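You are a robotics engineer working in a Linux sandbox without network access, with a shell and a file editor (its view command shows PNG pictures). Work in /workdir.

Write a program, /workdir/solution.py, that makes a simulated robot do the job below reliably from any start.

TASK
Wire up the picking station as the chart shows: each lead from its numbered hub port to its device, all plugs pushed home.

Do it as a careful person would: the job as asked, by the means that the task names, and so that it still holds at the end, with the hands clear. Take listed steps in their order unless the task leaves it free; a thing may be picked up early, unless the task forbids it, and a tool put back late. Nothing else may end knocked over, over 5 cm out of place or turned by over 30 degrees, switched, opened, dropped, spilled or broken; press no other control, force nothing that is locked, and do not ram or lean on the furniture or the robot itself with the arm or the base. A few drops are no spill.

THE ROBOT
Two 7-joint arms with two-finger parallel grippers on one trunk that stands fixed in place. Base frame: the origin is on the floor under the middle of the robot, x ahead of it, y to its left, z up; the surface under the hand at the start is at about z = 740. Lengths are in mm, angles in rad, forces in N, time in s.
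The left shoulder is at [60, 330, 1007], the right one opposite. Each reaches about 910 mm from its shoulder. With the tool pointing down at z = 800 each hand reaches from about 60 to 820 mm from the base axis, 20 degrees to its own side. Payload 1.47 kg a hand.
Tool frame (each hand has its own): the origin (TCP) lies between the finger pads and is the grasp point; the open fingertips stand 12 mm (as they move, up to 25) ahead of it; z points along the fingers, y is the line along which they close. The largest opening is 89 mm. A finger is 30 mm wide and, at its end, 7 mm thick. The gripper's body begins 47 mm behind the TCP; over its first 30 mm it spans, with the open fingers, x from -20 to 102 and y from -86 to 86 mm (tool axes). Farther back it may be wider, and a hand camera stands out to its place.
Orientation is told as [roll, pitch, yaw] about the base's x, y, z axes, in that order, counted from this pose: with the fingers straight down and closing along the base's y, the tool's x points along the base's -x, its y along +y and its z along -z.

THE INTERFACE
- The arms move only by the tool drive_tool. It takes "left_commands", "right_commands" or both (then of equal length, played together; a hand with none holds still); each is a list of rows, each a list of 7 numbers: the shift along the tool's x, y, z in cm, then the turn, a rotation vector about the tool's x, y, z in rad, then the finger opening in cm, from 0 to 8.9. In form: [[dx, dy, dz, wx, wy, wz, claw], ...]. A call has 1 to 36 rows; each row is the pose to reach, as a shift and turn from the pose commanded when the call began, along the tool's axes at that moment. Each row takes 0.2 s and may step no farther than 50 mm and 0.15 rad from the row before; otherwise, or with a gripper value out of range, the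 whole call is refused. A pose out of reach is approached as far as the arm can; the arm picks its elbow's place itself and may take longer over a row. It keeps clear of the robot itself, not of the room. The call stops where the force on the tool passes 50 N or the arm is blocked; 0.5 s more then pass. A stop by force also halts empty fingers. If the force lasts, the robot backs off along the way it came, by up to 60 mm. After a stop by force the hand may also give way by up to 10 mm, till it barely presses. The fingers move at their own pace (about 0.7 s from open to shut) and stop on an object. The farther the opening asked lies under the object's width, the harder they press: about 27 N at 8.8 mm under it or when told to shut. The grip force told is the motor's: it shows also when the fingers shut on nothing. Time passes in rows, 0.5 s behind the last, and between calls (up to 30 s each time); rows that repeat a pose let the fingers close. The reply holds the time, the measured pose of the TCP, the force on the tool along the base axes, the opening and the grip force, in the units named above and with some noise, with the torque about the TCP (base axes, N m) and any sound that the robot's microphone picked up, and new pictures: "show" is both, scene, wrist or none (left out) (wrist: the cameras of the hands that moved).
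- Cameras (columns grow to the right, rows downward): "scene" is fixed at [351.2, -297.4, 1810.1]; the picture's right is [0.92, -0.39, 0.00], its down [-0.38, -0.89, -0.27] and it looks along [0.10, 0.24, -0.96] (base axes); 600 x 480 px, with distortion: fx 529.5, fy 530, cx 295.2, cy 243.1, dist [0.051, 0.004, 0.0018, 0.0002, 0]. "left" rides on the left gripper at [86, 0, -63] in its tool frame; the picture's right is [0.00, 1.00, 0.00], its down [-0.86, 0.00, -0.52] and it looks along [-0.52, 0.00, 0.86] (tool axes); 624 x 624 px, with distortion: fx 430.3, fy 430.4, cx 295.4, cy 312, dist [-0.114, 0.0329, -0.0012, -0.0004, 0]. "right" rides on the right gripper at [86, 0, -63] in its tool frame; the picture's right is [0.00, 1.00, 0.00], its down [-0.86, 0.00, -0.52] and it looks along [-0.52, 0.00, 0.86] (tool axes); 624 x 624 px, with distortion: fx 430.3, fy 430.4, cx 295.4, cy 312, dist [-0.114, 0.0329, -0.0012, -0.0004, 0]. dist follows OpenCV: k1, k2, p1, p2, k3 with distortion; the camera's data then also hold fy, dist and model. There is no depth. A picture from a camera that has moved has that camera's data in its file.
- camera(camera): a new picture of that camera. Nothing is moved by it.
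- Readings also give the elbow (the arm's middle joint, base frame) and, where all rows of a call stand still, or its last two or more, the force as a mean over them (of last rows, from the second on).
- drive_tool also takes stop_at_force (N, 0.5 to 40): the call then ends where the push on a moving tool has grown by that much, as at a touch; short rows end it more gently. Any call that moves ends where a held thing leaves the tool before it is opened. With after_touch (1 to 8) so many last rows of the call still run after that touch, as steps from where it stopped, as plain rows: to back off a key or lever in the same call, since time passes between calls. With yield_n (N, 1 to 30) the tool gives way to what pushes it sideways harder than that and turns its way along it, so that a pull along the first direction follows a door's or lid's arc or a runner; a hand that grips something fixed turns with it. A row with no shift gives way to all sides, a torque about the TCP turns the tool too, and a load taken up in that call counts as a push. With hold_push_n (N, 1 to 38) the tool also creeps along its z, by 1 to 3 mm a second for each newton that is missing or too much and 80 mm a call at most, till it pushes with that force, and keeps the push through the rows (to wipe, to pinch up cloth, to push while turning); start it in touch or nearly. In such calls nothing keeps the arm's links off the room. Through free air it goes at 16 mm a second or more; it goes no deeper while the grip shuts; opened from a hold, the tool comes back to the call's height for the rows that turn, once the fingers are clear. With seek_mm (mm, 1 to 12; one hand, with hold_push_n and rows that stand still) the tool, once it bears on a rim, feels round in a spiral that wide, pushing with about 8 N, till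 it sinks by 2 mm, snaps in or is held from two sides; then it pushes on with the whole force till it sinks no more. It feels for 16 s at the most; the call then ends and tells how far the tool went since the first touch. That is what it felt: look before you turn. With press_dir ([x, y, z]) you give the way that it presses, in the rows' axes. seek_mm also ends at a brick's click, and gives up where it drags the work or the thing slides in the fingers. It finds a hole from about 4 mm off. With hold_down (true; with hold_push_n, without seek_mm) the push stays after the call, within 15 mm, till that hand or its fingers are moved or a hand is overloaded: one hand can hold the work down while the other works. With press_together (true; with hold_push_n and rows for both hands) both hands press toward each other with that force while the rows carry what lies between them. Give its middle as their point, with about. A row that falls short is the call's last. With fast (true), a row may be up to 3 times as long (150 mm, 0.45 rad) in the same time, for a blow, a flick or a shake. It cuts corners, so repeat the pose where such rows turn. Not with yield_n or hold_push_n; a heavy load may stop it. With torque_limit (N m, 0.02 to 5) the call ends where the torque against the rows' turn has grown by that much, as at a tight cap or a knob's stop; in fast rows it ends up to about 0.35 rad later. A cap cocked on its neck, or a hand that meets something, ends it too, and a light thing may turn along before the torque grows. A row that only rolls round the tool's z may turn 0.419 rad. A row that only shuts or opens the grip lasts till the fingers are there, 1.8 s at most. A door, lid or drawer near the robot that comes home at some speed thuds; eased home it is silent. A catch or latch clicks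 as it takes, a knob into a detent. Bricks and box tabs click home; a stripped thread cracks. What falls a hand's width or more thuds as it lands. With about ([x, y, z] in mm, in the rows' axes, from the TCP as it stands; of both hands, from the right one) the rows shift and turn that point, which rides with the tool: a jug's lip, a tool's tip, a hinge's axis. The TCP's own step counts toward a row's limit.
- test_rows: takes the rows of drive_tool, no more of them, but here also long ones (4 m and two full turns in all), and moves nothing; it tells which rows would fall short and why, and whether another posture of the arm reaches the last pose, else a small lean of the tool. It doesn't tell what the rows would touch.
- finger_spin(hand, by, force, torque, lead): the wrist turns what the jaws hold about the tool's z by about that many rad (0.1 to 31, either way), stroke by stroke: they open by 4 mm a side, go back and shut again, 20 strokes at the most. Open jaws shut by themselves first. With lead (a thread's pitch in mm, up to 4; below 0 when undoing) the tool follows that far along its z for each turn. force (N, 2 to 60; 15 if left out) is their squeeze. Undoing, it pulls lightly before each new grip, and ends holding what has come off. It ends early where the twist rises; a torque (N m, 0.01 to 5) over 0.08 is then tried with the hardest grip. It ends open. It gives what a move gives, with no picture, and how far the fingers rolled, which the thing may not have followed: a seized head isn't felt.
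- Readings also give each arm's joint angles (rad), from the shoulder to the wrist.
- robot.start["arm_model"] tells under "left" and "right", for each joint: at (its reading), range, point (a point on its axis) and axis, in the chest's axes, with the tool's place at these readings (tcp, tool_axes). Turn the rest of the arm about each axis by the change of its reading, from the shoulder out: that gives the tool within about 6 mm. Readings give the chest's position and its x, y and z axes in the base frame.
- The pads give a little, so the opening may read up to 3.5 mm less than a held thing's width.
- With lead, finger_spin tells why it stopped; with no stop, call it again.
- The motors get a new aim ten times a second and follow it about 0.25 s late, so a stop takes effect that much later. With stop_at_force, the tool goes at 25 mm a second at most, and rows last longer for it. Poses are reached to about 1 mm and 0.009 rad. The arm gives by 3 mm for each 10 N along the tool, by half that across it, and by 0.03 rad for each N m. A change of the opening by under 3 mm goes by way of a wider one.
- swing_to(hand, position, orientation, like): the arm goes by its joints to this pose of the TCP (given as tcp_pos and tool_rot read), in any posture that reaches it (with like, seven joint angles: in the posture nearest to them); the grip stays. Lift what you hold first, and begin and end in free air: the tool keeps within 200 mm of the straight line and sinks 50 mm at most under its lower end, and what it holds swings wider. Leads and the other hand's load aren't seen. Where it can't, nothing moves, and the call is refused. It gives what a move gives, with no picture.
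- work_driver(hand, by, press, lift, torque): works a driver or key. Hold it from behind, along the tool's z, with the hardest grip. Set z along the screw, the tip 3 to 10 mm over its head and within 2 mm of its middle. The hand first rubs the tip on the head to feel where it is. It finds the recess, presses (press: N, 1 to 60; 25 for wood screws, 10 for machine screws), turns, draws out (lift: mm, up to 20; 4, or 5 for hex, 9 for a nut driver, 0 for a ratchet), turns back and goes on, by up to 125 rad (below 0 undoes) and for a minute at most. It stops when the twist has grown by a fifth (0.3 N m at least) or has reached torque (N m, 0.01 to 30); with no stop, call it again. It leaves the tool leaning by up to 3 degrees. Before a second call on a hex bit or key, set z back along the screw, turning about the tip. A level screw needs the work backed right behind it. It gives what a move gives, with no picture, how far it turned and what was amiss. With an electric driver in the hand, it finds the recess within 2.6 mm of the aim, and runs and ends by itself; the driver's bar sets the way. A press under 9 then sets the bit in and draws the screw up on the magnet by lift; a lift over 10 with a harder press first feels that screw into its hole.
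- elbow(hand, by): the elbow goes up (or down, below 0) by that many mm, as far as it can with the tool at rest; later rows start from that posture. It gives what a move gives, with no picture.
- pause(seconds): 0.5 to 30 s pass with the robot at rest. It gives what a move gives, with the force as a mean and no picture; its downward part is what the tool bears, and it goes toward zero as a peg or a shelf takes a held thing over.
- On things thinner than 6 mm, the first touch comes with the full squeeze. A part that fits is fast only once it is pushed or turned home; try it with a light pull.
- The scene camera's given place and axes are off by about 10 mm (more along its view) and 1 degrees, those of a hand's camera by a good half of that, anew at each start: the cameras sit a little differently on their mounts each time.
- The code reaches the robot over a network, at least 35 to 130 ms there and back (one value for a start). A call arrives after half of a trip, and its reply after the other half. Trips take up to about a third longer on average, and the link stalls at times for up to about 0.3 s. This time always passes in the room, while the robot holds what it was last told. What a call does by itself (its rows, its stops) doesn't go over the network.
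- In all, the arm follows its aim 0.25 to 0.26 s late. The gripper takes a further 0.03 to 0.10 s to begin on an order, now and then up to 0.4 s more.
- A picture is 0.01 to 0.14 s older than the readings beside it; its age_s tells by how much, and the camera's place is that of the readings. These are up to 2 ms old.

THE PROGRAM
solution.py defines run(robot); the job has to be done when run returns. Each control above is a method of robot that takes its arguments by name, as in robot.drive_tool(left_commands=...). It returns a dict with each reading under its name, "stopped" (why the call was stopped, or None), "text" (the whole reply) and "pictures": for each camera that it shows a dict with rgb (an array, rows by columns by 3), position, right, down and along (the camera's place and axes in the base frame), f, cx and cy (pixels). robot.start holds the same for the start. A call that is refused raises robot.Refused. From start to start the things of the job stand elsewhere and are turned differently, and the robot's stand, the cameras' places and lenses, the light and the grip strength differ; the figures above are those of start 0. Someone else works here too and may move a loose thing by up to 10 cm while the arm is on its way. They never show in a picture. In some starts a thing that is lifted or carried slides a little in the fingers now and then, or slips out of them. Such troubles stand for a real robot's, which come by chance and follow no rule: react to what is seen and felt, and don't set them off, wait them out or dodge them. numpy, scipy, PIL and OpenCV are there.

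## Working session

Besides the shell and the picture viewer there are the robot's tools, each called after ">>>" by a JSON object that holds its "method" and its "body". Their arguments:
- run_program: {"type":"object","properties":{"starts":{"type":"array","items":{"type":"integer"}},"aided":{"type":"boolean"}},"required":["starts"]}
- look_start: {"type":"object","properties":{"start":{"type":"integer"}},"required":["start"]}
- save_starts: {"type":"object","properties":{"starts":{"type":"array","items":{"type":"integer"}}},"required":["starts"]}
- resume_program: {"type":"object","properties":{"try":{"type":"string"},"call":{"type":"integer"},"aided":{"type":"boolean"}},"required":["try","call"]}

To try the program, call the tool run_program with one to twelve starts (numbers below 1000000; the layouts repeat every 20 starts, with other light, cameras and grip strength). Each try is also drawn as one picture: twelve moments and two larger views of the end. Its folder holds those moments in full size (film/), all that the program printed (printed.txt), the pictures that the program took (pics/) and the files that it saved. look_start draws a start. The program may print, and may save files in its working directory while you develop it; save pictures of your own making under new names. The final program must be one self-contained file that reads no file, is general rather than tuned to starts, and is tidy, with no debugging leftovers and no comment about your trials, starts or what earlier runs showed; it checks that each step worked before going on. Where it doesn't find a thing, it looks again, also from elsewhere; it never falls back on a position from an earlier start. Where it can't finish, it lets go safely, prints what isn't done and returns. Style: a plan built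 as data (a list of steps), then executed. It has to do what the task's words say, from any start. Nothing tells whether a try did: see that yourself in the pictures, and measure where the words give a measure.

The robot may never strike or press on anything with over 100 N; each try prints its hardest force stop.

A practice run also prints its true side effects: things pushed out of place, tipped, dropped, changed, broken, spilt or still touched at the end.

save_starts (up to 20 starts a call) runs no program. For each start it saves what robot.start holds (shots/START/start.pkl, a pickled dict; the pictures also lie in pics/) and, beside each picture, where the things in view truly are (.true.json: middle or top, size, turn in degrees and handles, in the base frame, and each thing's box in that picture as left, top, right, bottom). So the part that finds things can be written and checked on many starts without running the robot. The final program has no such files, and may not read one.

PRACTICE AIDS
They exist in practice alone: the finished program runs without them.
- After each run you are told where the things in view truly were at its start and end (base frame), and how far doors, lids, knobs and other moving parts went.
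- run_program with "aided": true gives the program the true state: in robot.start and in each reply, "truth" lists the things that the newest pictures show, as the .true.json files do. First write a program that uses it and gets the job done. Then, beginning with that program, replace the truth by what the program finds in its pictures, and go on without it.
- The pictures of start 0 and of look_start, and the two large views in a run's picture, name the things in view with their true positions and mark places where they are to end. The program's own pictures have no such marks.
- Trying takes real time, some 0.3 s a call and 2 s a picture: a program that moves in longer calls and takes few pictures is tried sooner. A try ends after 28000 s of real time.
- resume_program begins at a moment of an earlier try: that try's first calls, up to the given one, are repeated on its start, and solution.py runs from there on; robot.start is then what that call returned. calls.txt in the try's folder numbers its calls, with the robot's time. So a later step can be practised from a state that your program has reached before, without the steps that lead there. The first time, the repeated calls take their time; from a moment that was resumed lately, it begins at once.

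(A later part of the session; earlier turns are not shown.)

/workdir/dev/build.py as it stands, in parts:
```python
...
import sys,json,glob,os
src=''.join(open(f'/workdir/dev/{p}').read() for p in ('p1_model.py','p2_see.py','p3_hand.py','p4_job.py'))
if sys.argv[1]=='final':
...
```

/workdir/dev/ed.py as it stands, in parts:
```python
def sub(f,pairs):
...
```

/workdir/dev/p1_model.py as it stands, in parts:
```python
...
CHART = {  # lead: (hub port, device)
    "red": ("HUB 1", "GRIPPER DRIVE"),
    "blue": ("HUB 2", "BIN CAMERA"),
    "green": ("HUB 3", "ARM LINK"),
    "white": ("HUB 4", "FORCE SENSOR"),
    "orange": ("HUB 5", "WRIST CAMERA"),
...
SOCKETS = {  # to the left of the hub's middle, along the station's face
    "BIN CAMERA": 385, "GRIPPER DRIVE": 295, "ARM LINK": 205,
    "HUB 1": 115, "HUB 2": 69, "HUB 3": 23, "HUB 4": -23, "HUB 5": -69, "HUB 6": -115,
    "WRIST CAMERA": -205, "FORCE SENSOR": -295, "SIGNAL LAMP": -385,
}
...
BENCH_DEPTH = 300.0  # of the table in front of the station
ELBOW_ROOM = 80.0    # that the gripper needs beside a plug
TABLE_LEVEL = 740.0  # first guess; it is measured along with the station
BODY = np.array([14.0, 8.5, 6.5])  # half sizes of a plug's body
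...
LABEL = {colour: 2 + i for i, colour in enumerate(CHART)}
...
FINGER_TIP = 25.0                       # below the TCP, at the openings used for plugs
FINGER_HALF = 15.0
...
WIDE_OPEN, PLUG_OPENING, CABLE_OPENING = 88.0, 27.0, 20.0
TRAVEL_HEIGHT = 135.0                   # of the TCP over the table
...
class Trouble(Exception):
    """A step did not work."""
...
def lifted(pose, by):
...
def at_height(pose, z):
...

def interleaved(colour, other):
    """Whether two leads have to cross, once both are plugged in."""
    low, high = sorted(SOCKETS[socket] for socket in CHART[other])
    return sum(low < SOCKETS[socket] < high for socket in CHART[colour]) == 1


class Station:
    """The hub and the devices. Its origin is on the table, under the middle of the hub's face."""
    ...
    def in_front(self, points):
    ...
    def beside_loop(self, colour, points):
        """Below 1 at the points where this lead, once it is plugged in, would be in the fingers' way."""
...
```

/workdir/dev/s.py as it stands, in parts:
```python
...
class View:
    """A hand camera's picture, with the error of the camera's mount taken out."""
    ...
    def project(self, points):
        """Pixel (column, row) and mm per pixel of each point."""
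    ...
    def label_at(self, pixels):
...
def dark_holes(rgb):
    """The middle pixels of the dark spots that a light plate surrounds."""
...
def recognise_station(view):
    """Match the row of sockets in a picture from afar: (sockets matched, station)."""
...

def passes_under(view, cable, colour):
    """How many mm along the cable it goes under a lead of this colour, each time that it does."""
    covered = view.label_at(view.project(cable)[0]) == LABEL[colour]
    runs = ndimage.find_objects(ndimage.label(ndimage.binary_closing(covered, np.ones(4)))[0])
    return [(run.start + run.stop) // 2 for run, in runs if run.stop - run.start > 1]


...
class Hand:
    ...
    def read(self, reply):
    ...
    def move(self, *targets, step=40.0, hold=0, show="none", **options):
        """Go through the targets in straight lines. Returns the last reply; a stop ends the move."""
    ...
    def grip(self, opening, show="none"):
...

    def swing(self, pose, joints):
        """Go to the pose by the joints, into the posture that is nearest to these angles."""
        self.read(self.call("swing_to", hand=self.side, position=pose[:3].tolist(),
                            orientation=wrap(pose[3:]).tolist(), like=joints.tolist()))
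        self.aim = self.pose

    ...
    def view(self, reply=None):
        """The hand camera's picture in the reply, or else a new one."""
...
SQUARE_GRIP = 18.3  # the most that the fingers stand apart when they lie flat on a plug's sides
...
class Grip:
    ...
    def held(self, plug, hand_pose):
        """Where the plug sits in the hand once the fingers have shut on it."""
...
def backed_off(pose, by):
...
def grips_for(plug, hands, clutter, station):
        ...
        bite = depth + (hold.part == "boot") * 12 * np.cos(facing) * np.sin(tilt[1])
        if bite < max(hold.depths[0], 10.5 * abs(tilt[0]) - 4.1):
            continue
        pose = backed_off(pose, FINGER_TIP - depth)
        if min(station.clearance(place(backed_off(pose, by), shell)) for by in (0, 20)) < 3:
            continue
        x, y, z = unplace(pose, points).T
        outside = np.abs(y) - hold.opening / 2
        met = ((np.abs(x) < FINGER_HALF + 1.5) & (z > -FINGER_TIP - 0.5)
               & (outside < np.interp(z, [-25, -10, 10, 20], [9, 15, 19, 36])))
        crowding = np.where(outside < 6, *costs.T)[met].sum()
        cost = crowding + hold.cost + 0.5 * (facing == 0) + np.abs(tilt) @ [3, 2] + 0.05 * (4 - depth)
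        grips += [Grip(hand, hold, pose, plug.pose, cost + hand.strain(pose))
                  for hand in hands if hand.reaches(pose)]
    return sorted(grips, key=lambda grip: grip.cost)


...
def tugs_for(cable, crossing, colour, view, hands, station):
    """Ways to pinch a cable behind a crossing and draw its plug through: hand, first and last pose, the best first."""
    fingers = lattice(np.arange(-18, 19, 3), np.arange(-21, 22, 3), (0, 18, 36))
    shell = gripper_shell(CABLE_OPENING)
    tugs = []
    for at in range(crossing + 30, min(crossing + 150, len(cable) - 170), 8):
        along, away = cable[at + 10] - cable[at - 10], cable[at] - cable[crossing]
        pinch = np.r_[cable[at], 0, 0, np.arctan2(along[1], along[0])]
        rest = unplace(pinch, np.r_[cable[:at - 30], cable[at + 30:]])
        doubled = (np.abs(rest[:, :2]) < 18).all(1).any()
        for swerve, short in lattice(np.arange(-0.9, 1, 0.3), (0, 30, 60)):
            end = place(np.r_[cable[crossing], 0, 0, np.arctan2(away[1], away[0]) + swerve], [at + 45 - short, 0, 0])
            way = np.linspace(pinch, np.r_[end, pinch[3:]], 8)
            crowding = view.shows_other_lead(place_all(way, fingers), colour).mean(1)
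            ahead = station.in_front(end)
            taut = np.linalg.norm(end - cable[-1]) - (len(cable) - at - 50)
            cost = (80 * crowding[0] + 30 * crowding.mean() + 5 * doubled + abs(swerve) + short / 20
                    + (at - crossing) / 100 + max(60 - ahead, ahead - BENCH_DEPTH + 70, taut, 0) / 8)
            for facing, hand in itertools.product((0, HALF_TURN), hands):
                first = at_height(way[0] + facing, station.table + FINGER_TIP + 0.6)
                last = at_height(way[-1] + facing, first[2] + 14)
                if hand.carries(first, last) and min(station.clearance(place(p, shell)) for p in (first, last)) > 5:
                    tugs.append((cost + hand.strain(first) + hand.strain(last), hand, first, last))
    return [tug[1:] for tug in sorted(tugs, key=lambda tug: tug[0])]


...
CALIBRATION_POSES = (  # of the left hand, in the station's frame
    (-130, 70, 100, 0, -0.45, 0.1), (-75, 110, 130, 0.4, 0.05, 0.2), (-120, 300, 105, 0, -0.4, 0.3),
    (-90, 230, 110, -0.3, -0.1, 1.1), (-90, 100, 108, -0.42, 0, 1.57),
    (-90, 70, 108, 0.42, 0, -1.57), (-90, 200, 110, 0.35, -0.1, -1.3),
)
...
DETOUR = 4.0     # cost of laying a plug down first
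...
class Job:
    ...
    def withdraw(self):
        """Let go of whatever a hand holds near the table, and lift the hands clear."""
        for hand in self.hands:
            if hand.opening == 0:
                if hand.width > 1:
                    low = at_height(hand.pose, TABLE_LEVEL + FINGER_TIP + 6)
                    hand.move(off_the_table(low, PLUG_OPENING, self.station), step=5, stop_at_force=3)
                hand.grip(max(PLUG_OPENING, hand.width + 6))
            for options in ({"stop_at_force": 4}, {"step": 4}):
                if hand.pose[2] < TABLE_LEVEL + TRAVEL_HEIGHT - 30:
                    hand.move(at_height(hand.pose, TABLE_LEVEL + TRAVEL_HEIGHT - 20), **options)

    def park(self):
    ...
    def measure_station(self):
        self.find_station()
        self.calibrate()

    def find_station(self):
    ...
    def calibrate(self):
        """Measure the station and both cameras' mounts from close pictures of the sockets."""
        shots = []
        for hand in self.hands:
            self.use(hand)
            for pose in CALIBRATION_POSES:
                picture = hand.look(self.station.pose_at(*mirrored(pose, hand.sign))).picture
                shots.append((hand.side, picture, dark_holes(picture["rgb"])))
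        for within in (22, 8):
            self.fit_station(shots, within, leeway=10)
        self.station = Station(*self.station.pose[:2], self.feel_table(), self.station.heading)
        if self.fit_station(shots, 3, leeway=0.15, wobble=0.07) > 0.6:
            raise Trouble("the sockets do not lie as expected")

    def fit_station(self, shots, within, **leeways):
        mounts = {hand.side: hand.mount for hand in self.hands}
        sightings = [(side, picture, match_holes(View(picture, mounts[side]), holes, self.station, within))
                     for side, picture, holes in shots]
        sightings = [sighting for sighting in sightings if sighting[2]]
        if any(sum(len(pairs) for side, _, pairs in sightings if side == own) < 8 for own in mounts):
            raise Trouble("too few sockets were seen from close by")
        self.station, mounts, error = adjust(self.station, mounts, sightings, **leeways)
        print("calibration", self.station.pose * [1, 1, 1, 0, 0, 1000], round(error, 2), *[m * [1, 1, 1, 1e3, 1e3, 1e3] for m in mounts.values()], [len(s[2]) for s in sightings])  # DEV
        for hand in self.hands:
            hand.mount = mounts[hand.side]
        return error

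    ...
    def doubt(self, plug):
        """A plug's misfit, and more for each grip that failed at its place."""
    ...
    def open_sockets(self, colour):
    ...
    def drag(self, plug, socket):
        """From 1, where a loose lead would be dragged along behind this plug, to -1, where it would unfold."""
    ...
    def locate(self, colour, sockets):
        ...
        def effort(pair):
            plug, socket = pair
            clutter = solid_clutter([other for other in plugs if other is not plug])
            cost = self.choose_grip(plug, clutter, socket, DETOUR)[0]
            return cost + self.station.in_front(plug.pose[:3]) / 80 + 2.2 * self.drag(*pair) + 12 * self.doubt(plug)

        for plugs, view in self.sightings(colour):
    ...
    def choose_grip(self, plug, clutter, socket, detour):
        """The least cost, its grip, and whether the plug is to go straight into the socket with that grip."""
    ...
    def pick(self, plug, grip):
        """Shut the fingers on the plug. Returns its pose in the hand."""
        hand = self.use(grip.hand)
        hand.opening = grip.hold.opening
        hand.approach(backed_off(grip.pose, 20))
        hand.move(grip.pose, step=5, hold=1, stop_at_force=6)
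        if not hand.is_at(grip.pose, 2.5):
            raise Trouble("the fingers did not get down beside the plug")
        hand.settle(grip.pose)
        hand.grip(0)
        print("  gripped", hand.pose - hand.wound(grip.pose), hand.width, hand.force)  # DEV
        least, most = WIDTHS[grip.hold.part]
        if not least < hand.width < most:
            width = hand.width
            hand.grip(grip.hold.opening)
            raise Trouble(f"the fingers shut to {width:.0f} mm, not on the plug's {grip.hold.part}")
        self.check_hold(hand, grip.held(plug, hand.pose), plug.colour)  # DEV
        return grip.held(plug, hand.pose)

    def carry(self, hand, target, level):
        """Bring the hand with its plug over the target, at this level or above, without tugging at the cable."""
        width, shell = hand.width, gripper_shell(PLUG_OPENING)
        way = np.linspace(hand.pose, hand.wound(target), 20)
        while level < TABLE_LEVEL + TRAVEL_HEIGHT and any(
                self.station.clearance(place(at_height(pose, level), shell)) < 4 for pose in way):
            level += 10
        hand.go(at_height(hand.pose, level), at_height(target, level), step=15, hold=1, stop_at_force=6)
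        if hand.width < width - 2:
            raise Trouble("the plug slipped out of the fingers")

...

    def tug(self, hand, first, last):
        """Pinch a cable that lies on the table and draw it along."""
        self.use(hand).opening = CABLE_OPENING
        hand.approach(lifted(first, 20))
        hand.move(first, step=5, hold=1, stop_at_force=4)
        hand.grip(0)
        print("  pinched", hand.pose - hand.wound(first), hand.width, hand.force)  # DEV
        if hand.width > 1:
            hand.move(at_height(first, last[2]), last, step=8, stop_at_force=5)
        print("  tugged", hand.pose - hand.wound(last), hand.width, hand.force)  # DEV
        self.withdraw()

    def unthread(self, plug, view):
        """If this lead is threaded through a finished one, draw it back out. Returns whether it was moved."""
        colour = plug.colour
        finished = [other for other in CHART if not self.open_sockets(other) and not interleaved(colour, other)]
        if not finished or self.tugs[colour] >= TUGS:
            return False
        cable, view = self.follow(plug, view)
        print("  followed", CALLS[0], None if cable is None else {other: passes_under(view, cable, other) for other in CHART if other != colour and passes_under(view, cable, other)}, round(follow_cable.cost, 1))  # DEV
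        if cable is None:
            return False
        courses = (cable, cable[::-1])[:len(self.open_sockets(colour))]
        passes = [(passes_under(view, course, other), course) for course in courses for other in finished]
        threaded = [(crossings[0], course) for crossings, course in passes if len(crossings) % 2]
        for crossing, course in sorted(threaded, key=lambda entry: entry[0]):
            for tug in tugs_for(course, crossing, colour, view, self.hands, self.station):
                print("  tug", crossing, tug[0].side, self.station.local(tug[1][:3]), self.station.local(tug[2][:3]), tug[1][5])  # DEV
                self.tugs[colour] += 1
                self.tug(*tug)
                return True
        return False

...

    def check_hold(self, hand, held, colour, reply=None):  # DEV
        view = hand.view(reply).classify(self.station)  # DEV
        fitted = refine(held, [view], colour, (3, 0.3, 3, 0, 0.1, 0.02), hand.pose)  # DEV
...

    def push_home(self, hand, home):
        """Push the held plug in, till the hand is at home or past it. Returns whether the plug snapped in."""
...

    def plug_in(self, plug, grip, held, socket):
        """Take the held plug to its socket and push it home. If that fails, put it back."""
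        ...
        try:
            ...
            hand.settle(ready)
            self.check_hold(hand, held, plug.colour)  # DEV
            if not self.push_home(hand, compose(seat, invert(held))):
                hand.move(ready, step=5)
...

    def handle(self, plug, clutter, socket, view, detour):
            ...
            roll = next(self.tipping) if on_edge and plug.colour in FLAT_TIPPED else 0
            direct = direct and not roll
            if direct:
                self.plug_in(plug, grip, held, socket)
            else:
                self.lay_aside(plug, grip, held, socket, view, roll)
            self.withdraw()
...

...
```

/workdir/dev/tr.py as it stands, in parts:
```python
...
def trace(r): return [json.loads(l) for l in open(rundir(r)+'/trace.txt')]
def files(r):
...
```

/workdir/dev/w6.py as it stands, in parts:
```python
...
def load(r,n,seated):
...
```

```bash
cd /workdir/dev; python3 - <<'E'
from ed import sub
sub('p3_hand.py',[
('''        met = ((np.abs(x) < FINGER_HALF + 1.5) & (z > -FINGER_TIP - 0.5)
''','''        met = ((np.abs(x) < FINGER_HALF + (-1.5 if hold.part == "ends" else 1.5)) & (z > -FINGER_TIP - 0.5)
'''),
('''            ahead = station.in_front(end)
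            taut = np.linalg.norm(end - cable[-1]) - (len(cable) - at - 50)
            cost = (80 * crowding[0] + 30 * crowding.mean() + 5 * doubled + abs(swerve) + short / 20
                    + (at - crossing) / 100 + max(60 - ahead, ahead - BENCH_DEPTH + 70, taut, 0) / 8)
''','''            taut = np.linalg.norm(end - cable[-1]) - (len(cable) - at - 50)
            if not 60 < station.in_front(end) < BENCH_DEPTH - 55:
                continue
            cost = (80 * crowding[0] + 30 * crowding.mean() + 5 * doubled + abs(swerve) + short / 20
                    + (at - crossing) / 100 + max(taut, 0) / 8)
'''),
])
sub('p1_model.py',[
('''def interleaved(colour, other):
    """Whether two leads have to cross, once both are plugged in."""
    low, high = sorted(SOCKETS[socket] for socket in CHART[other])
    return sum(low < SOCKETS[socket] < high for socket in CHART[colour]) == 1
''','''def side_by_side(colour, other):
    """Whether one lead's sockets are both to the left of the other's."""
    return len({SOCKETS[a] > SOCKETS[b] for a in CHART[colour] for b in CHART[other]}) == 1
''')])
sub('p2_see.py',[
('''def passes_under(view, cable, colour):
    """How many mm along the cable it goes under a lead of this colour, each time that it does."""
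    covered = view.label_at(view.project(cable)[0]) == LABEL[colour]
''','''def passes_under(view, cable, colour, station):
    """How many mm along the cable it goes under the finished lead of this colour, each time that it does."""
    covered = (view.label_at(view.project(cable)[0]) == LABEL[colour]) & (station.beside_loop(colour, cable) < 1.3)
''')])
sub('p4_job.py',[
('''                hand.grip(max(PLUG_OPENING, hand.width + 6))
            for options in ({"stop_at_force": 4}, {"step": 4}):
                if hand.pose[2] < TABLE_LEVEL + TRAVEL_HEIGHT - 30:
                    hand.move(at_height(hand.pose, TABLE_LEVEL + TRAVEL_HEIGHT - 20), **options)
''','''                hand.give_way()
                hand.grip(max(PLUG_OPENING, hand.width + 6))
            for options in [{"stop_at_force": 4}] * 3 + [{"step": 4}]:
                if hand.pose[2] < TABLE_LEVEL + TRAVEL_HEIGHT - 30:
                    hand.move(at_height(hand.pose, TABLE_LEVEL + TRAVEL_HEIGHT - 20), **options)
                    hand.give_way()
'''),
('''        self.find_station()
        self.calibrate()
''','''        for hand in self.hands:
            hand.mount = np.zeros(6)
        self.find_station()
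        self.calibrate()
'''),
('''        for within in (22, 8):
            self.fit_station(shots, within, leeway=10)
''','''        for chosen, within in ((shots[::len(CALIBRATION_POSES)], 22), (shots, 16), (shots, 8)):
            self.fit_station(chosen, within, leeway=10)
'''),
('''        sightings = [sighting for sighting in sightings if sighting[2]]
        if any(sum(len(pairs) for side, _, pairs in sightings if side == own) < 8 for own in mounts):
            raise Trouble("too few sockets were seen from close by")
''','''        if any(np.mean([len(pairs) for side, _, pairs in sightings if side == own]) < 1.5 for own in mounts):
            raise Trouble("too few sockets were seen from close by")
        sightings = [sighting for sighting in sightings if sighting[2]]
'''),
('''            cost = self.choose_grip(plug, clutter, socket, DETOUR)[0]
            return cost + self.station.in_front(plug.pose[:3]) / 80 + 2.2 * self.drag(*pair) + 12 * self.doubt(plug)
''','''            cost = self.choose_grip(plug, clutter, socket, DETOUR)[0] + 2.2 * self.drag(*pair) + 12 * self.doubt(plug)
            ahead = self.station.in_front(plug.pose[:3])
            return cost + ahead / 80 - max(ELBOW_ROOM - 20 - ahead, 0) / 4
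'''),
('''        self.check_hold(hand, grip.held(plug, hand.pose), plug.colour)  # DEV
        return grip.held(plug, hand.pose)
''','''        held = grip.held(plug, hand.pose)
        if grip.hold.part == "sides" and hand.width > SQUARE_GRIP:  # off the table, the plug turns flat to the fingers
            hand.move(lifted(hand.pose, 10), step=5, hold=3, stop_at_force=6)
            print("  squared", hand.width)  # DEV
        return held
'''),
('''        if hand.width < width - 2:
            raise Trouble("the plug slipped''','''        if hand.width < min(width, 2 * BODY[1]) - 2:
            raise Trouble("the plug slipped'''),
('''    def tug(self, hand, first, last):''','''    def slide_out(self, plug, grip):
        """Slide the held plug away from the station. The fingers push the lead's other plug along."""
        by = ELBOW_ROOM - self.station.in_front(plug.pose[:3])
        grip.hand.move(lifted(grip.pose, 1) - np.r_[by * self.station.inward, 0, 0, 0], step=5, stop_at_force=5)
        grip.hand.grip(grip.hold.opening)
        grip.hand.move(backed_off(grip.hand.pose, 18), step=6, stop_at_force=6)

    def tug(self, hand, first, last):'''),
('''not self.open_sockets(other) and not interleaved(colour, other)]''','''not self.open_sockets(other) and side_by_side(colour, other)]'''),
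('''{other: passes_under(view, cable, other) for other in CHART if other != colour and passes_under(view, cable, other)}''','''{other: passes_under(view, cable, other, self.station) for other in CHART if other != colour and passes_under(view, cable, other, self.station)}'''),
('''        passes = [(passes_under(view, course, other), course) for course in courses for other in finished]''','''        passes = [(passes_under(view, course, other, self.station), course) for course in courses for other in finished]'''),
('''            self.check_hold(hand, held, plug.colour)  # DEV
''',''),
('''            direct = direct and not roll
            if direct:
                self.plug_in(plug, grip, held, socket)
            else:
''','''            direct = direct and not roll and grip.hand.width <= SQUARE_GRIP
            if direct:
                self.plug_in(plug, grip, held, socket)
            elif grip.hold.part == "ends":
                self.slide_out(plug, grip)
            else:
'''),
])
sub('p3_hand.py',[('''    def swing(self, pose, joints):''','''    def give_way(self):
        """Follow the pull of a cable that has caught on the fingers, till it slackens."""
        for _ in range(4):
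            pull = np.linalg.norm(self.force[:2])
            if pull > 2.5:
                print("  give way", self.force)  # DEV
                self.move(self.pose + np.r_[12 * self.force[:2] / pull, 0, 0, 0, 0], step=6, hold=3, stop_at_force=4)

    def swing(self, pose, joints):''')])
s=open('p4_job.py').read()
a=s.index("    def check_hold"); b=s.index("    def push_home")
open('p4_job.py','w').write(s[:a]+s[b:])
E
python3 build.py dev; cat > w10.py <<'E'
import pickle,tr,sys,glob,os,io,contextlib
from s import *
class R: start=pickle.load(open('../shots/12/start.pkl','rb')); Refused=Exception
for d in sorted(glob.glob('../runs/01[457]*')):
    r=os.path.basename(d);F=tr.files(r);T={t['n']:t for t in tr.trace(r)}
    S=[tr.pic(f) for f in sorted(glob.glob(d+'/pics/000_*.png')) if 'scene' not in f]
    ns=sorted(F);it=iter(S+[tr.pic(F[n]) for n in ns[:3]]);k=-2
    for p in it:
        k+=1
        m,st=recognise_station(View(p))
        if m>5.5: break
    ns=ns[max(k,0):][:14]
    shots=[(T[n]['side'],tr.pic(F[n]),dark_holes(tr.pic(F[n])['rgb'])) for n in ns]
    for dx,dy in ((0,0),(12,5),(-12,-5)) if r!='017_start73' else ((0,0),(-6,0),(30,0)):
        job=Job(R);job.station=Station(st.pose[0]+dx,st.pose[1]+dy,740,st.heading);E=[]
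        try:
          with contextlib.redirect_stdout(io.StringIO()):
            for chosen,within in ((shots[::7],22),(shots,16),(shots,8)): E.append(round(job.fit_station(chosen,within,leeway=10),2))
        except Trouble as t: E.append(t)
        print(r,st.pose[:2]+[dx,dy],E,job.station.pose[:3])
E
python3 w10.py
```

```text
014_start43 [592.76  55.83] [np.float64(0.04), np.float64(0.28), np.float64(0.28)] [595.08  50.38 739.17]
014_start43 [604.76  60.83] [np.float64(0.04), np.float64(0.28), np.float64(0.28)] [595.08  50.38 739.17]
014_start43 [580.76  50.83] [np.float64(0.04), np.float64(0.28), np.float64(0.28)] [595.08  50.38 739.17]
014_start45 [551.95 -46.07] [np.float64(0.03), np.float64(0.32), np.float64(0.32)] [544.83 -49.33 739.73]
014_start45 [563.95 -41.07] [np.float64(0.03), np.float64(0.32), np.float64(0.32)] [544.83 -49.33 739.73]
014_start45 [539.95 -51.07] [np.float64(0.03), np.float64(0.32), np.float64(0.32)] [544.83 -49.33 739.73]
014_start58 [ 599.57 -100.81] [np.float64(0.04), np.float64(0.37), np.float64(0.37)] [ 595.72 -100.04  739.11]
014_start58 [611.57 -95.81] [np.float64(0.04), np.float64(0.37), np.float64(0.37)] [ 595.72 -100.04  739.11]
014_start58 [ 587.57 -105.81] [np.float64(0.04), np.float64(0.37), np.float64(0.37)] [ 595.72 -100.04  739.11]
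015_start52 [ 544.63 -102.65] [np.float64(0.03), np.float64(0.3), np.float64(0.3)] [ 545.32 -100.52  739.1 ]
015_start52 [556.63 -97.65] [np.float64(0.03), np.float64(0.3), np.float64(0.3)] [ 545.32 -100.52  739.1 ]
015_start52 [ 532.63 -107.65] [np.float64(0.03), np.float64(0.3), np.float64(0.3)] [ 545.32 -100.52  739.1 ]
015_start57 [594.53 -48.27] [np.float64(0.03), np.float64(0.45), np.float64(0.44)] [593.28 -49.71 739.4 ]
015_start57 [606.53 -43.27] [np.float64(0.03), np.float64(0.45), np.float64(0.44)] [593.28 -49.71 739.4 ]
015_start57 [582.53 -53.27] [np.float64(0.03), np.float64(0.45), np.float64(0.44)] [593.28 -49.71 739.4 ]
015_start65 [548.38 -56.22] [np.float64(0.03), np.float64(0.3), np.float64(0.3)] [544.99 -50.3  739.47]
015_start65 [560.38 -51.22] [np.float64(0.03), np.float64(0.3), np.float64(0.3)] [544.99 -50.3  739.47]
015_start65 [536.38 -61.22] [np.float64(0.03), np.float64(0.3), np.float64(0.3)] [544.99 -50.3  739.47]
015_start78 [ 583.52 -101.38] [np.float64(0.03), np.float64(0.44), np.float64(0.44)] [593.61 -99.13 739.29]
015_start78 [595.52 -96.38] [np.float64(0.03), np.float64(0.44), np.float64(0.44)] [593.61 -99.13 739.29]
015_start78 [ 571.52 -106.38] [np.float64(0.03), np.float64(0.44), np.float64(0.44)] [593.61 -99.13 739.29]
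017_start61 [637.89 -56.95] [np.float64(0.03), np.float64(0.23), np.float64(0.23)] [643.84 -49.46 740.32]
017_start61 [649.89 -51.95] [np.float64(0.03), np.float64(0.23), np.float64(0.23)] [643.84 -49.46 740.32]
017_start61 [625.89 -61.95] [np.float64(0.05), Trouble('too few sockets were seen from close by')] [644.64 -49.39 731.51]
017_start66 [487.07 -93.43] [np.float64(0.03), np.float64(0.34), np.float64(0.34)] [ 495.5  -100.17  738.8 ]
017_start66 [499.07 -88.43] [np.float64(0.03), np.float64(0.34), np.float64(0.34)] [ 495.5  -100.17  738.8 ]
017_start66 [475.07 -98.43] [np.float64(0.03), np.float64(0.34), np.float64(0.34)] [ 495.5  -100.17  738.8 ]
017_start72 [540.91 -92.31] [np.float64(0.04), np.float64(0.37), np.float64(0.31)] [543.59 -99.85 739.6 ]
017_start72 [552.91 -87.31] [np.float64(0.04), np.float64(0.37), np.float64(0.31)] [543.59 -99.85 739.6 ]
017_start72 [528.91 -97.31] [np.float64(0.04), np.float64(0.37), np.float64(0.31)] [543.59 -99.85 739.6 ]
017_start73 [527.18 -57.29] [np.float64(0.02), np.float64(0.28), np.float64(0.23)] [543.91 -49.48 739.53]
017_start73 [521.18 -57.29] [np.float64(0.02), np.float64(0.28), np.float64(0.23)] [543.91 -49.48 739.53]
017_start73 [557.18 -57.29] [np.float64(0.04), Trouble('too few sockets were seen from close by')] [537.57 -50.14 747.08]
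017_start75 [ 640.34 -103.26] [np.float64(0.04), np.float64(0.24), np.float64(0.27)] [644.85 -98.99 739.34]
017_start75 [652.34 -98.26] [np.float64(0.04), np.float64(0.24), np.float64(0.27)] [644.85 -98.99 739.34]
017_start75 [ 628.34 -108.26] [np.float64(0.04), np.float64(0.24), np.float64(0.27)] [644.85 -98.99 739.34]
017_start79 [ 543.46 -154.71] [np.float64(0.03), np.float64(0.39), np.float64(0.38)] [ 543.92 -150.95  740.1 ]
017_start79 [ 555.46 -149.71] [np.float64(0.03), np.float64(0.39), np.float64(0.38)] [ 543.92 -150.95  740.1 ]
017_start79 [ 531.46 -159.71] [np.float64(0.03), np.float64(0.39), np.float64(0.38)] [ 543.92 -150.95  740.1 ]
```

```bash
cd /workdir/dev; ls; wc -l p*.py; cat p1_model.py
```

```text
ba0.pkl
ba0.py
base.py
build.py
c1.py
c2.py
c3.py
c4.py
c5.py
c6.py
cam.py
ed.py
exp1.py
holes.py
kin.py
lay.py
lg.sh
m1.py
m2.py
mont.py
old13
old14
old15
old16
p1_model.py
p2_see.py
p3_hand.py
p4_job.py
p5_dev.py
s.py
s_bg.py
t1.py
t2.py
tr.py
w1.py
w10.py
w2.py
w2.txt
w3.py
w4.py
w5.py
w6.py
w7.py
w8.py
w9.py
  190 p1_model.py
  453 p2_see.py
  361 p3_hand.py
  569 p4_job.py
   37 p5_dev.py
 1610 total
"""Wire the picking station: every lead from its hub port to its device.

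The hand cameras find the row of sockets and are calibrated on it. Each plug is
then measured from several sides, gripped from above, carried to its socket and
pushed in until it snaps home. Lengths are in mm, angles in rad, forces in N.

A pose is (x, y, z, roll, pitch, yaw). A plug's x axis points along its tip. A
hand's x axis points away from its camera and its z axis up along the fingers.
"""
import itertools
from dataclasses import dataclass

import cv2
import numpy as np
from scipy import ndimage
from scipy.optimize import least_squares
from scipy.spatial.transform import Rotation

# ---------------------------------------------------------------- the job

CHART = {  # lead: (hub port, device)
    "red": ("HUB 1", "GRIPPER DRIVE"),
    "blue": ("HUB 2", "BIN CAMERA"),
    "green": ("HUB 3", "ARM LINK"),
    "white": ("HUB 4", "FORCE SENSOR"),
    "orange": ("HUB 5", "WRIST CAMERA"),
    "yellow": ("HUB 6", "SIGNAL LAMP"),
}
SOCKETS = {  # to the left of the hub's middle, along the station's face
    "BIN CAMERA": 385, "GRIPPER DRIVE": 295, "ARM LINK": 205,
    "HUB 1": 115, "HUB 2": 69, "HUB 3": 23, "HUB 4": -23, "HUB 5": -69, "HUB 6": -115,
    "WRIST CAMERA": -205, "FORCE SENSOR": -295, "SIGNAL LAMP": -385,
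}
STAGES = (  # lead and sockets, in an order in which the leads that are done cover few loose plugs
    ("yellow", CHART["yellow"]), ("white", ("FORCE SENSOR",)), ("orange", CHART["orange"]), ("white", CHART["white"]),
    ("blue", ("BIN CAMERA",)), ("red", CHART["red"]), ("blue", CHART["blue"]), ("green", CHART["green"]),
)
SOCKET_HEIGHT = 45.0
STATION_BOXES = np.array([  # low and high corner: into the face, to the left, up
    [[0, -145, 0], [100, 145, 84]],       # hub
    [[0, -424, 0], [100, 424, 73]],       # devices
    [[12, -424, 0], [100, 424, 83]],      # their fins and lenses
    [[20, -405, 0], [60, -365, 124]],     # beacon
    [[135, -330, 0], [400, 330, 450]],    # chart
], float)
BENCH_DEPTH = 300.0  # of the table in front of the station
ELBOW_ROOM = 80.0    # that the gripper needs beside a plug
TABLE_LEVEL = 740.0  # first guess; it is measured along with the station

BODY = np.array([14.0, 8.5, 6.5])  # half sizes of a plug's body
ROUNDING = 1.3
BOOT_END = -24.0
CABLE_LENGTH, CABLE_RADIUS = 370.0, 2.0
TIPS = {  # length, width, height of the metal tip
    "red": (9.5, 5.5, 5.5), "blue": (9.0, 12.0, 4.5), "green": (13.0, 11.7, 8.0),
    "white": (14.0, 3.5, 3.5), "orange": (9.0, 12.0, 4.5), "yellow": (9.5, 5.5, 5.5),
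}
FLAT_TIPPED = [colour for colour, (_, width, height) in TIPS.items() if width > height]
HUES = {  # degrees from, to, and the least saturation
    "red": (-20, 14, 0.36), "orange": (14, 38, 0.36), "yellow": (38, 75, 0.36),
    "green": (100, 175, 0.24), "blue": (205, 245, 0.33),
}
BARE, HIDDEN = 0, 1  # pixel labels; the leads' follow
LABEL = {colour: 2 + i for i, colour in enumerate(CHART)}

# ---------------------------------------------------------------- the robot

TOOL_AXES = np.diag([-1.0, 1.0, -1.0])  # the tool's axes in the hand's
SHOULDER = np.array([60.0, 330, 1007])  # the left one
WRIST_BACK, WRIST_ASIDE = 247.0, 76.0   # from the TCP to the wrist's centre
EASY_SPAN = (175.0, 620.0)              # from the shoulder to the wrist's centre
FULL_SPAN = (120.0, 635.0)
WRIST_MIDDLE, WRIST_PLAY = 3.05, 2.6    # the left hand's yaw, counted from the arm's bearing
REST = np.array([380.0, 510, 1080, 0, 0, np.pi])  # of the left hand
REST_JOINTS = np.array([-0.51, -0.38, 0.0, 2.09, 0.0, 1.43, -0.51])
FINGER_TIP = 25.0                       # below the TCP, at the openings used for plugs
FINGER_HALF = 15.0
CAMERA = np.array([-86.0, 0.0, 63.0])   # in the hand's frame
WIDE_OPEN, PLUG_OPENING, CABLE_OPENING = 88.0, 27.0, 20.0
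TRAVEL_HEIGHT = 135.0                   # of the TCP over the table
HALF_TURN = np.array([0, 0, 0, 0, 0, np.pi])


class Trouble(Exception):
    """A step did not work."""


def turn(angles):
    return Rotation.from_euler("xyz", angles).as_matrix()


def wrap(angle):
    return (angle + np.pi) % (2 * np.pi) - np.pi


def place(pose, points):
    """Points given in the frame of pose, in the frame that pose is given in."""
    return pose[:3] + np.asarray(points, float) @ turn(pose[3:]).T


def unplace(pose, points):
    return (np.asarray(points, float) - pose[:3]) @ turn(pose[3:])


def compose(outer, inner):
    angles = Rotation.from_matrix(turn(outer[3:]) @ turn(inner[3:])).as_euler("xyz")
    return np.r_[place(outer, inner[:3]), angles]


def invert(pose):
    return np.r_[unplace(pose, np.zeros(3)), Rotation.from_matrix(turn(pose[3:]).T).as_euler("xyz")]


def mirrored(pose, sign):
    """A pose of the left hand (sign 1) as the right one (sign -1) would take it."""
    return np.asarray(pose, float) * [1, sign, 1, sign, 1, sign]


def lifted(pose, by):
    return pose + np.array([0, 0, by, 0, 0, 0])


def at_height(pose, z):
    return lifted(pose, z - pose[2])


def lattice(*axes):
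    return np.stack(np.meshgrid(*axes, indexing="ij"), -1).reshape(-1, len(axes)).astype(float)


def crosses_box(start, step, low, high, first=0.0, last=1.0):
    """Whether start + t * step is inside the box for some t from first to last."""
    step = np.where(np.abs(step) < 1e-9, 1e-9, step)
    a, b = (low - start) / step, (high - start) / step
    return np.maximum(np.minimum(a, b).max(-1), first) <= np.minimum(np.maximum(a, b).min(-1), last)


def midway(colour):
    """How far to the left the middle between a lead's two sockets is."""
    return np.mean([SOCKETS[socket] for socket in CHART[colour]])


def side_by_side(colour, other):
    """Whether one lead's sockets are both to the left of the other's."""
    return len({SOCKETS[a] > SOCKETS[b] for a in CHART[colour] for b in CHART[other]}) == 1


class Station:
    """The hub and the devices. Its origin is on the table, under the middle of the hub's face."""

    def __init__(self, x, y, z, heading):
        self.pose = np.array([x, y, z, 0, 0, heading])
        self.table = z
        self.heading = heading
        self.inward = np.array([np.cos(heading), np.sin(heading), 0])

    def local(self, points):
        return unplace(self.pose, points)

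    def pose_at(self, ahead, left, up, roll=0.0, pitch=0.0, yaw=0.0):
        return np.r_[place(self.pose, [ahead, left, up]), roll, pitch, yaw + self.heading]

    def holes(self):
        return place(self.pose, [[0, left, SOCKET_HEIGHT] for left in SOCKETS.values()])

    def seat(self, socket):
        """The pose of a plug that is home in this socket."""
        return self.pose_at(-BODY[0], SOCKETS[socket], SOCKET_HEIGHT)

    def in_front(self, points):
        return -self.local(points)[..., 0]

    def beside_loop(self, colour, points):
        """Below 1 at the points where this lead, once it is plugged in, would be in the fingers' way."""
        half = np.ptp([SOCKETS[socket] for socket in CHART[colour]]) / 2
        reach = 30 + 0.9 * np.sqrt((CABLE_LENGTH / 2) ** 2 - half ** 2)
        local = self.local(points)
        return np.hypot(local[..., 0] / (reach + 30), (local[..., 1] - midway(colour)) / (half + 30))

    def hides(self, points, eye):
        start, end = self.local(eye), self.local(points)
        return np.any([crosses_box(start, end - start, low, high) for low, high in STATION_BOXES], 0)

    def clearance(self, points):
        """The least distance of any of the points from the station."""
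        local = self.local(points)[:, None]
        outside = np.maximum(STATION_BOXES[:, 0] - local, local - STATION_BOXES[:, 1])
        return np.linalg.norm(np.maximum(outside, 0), axis=-1).min()
```

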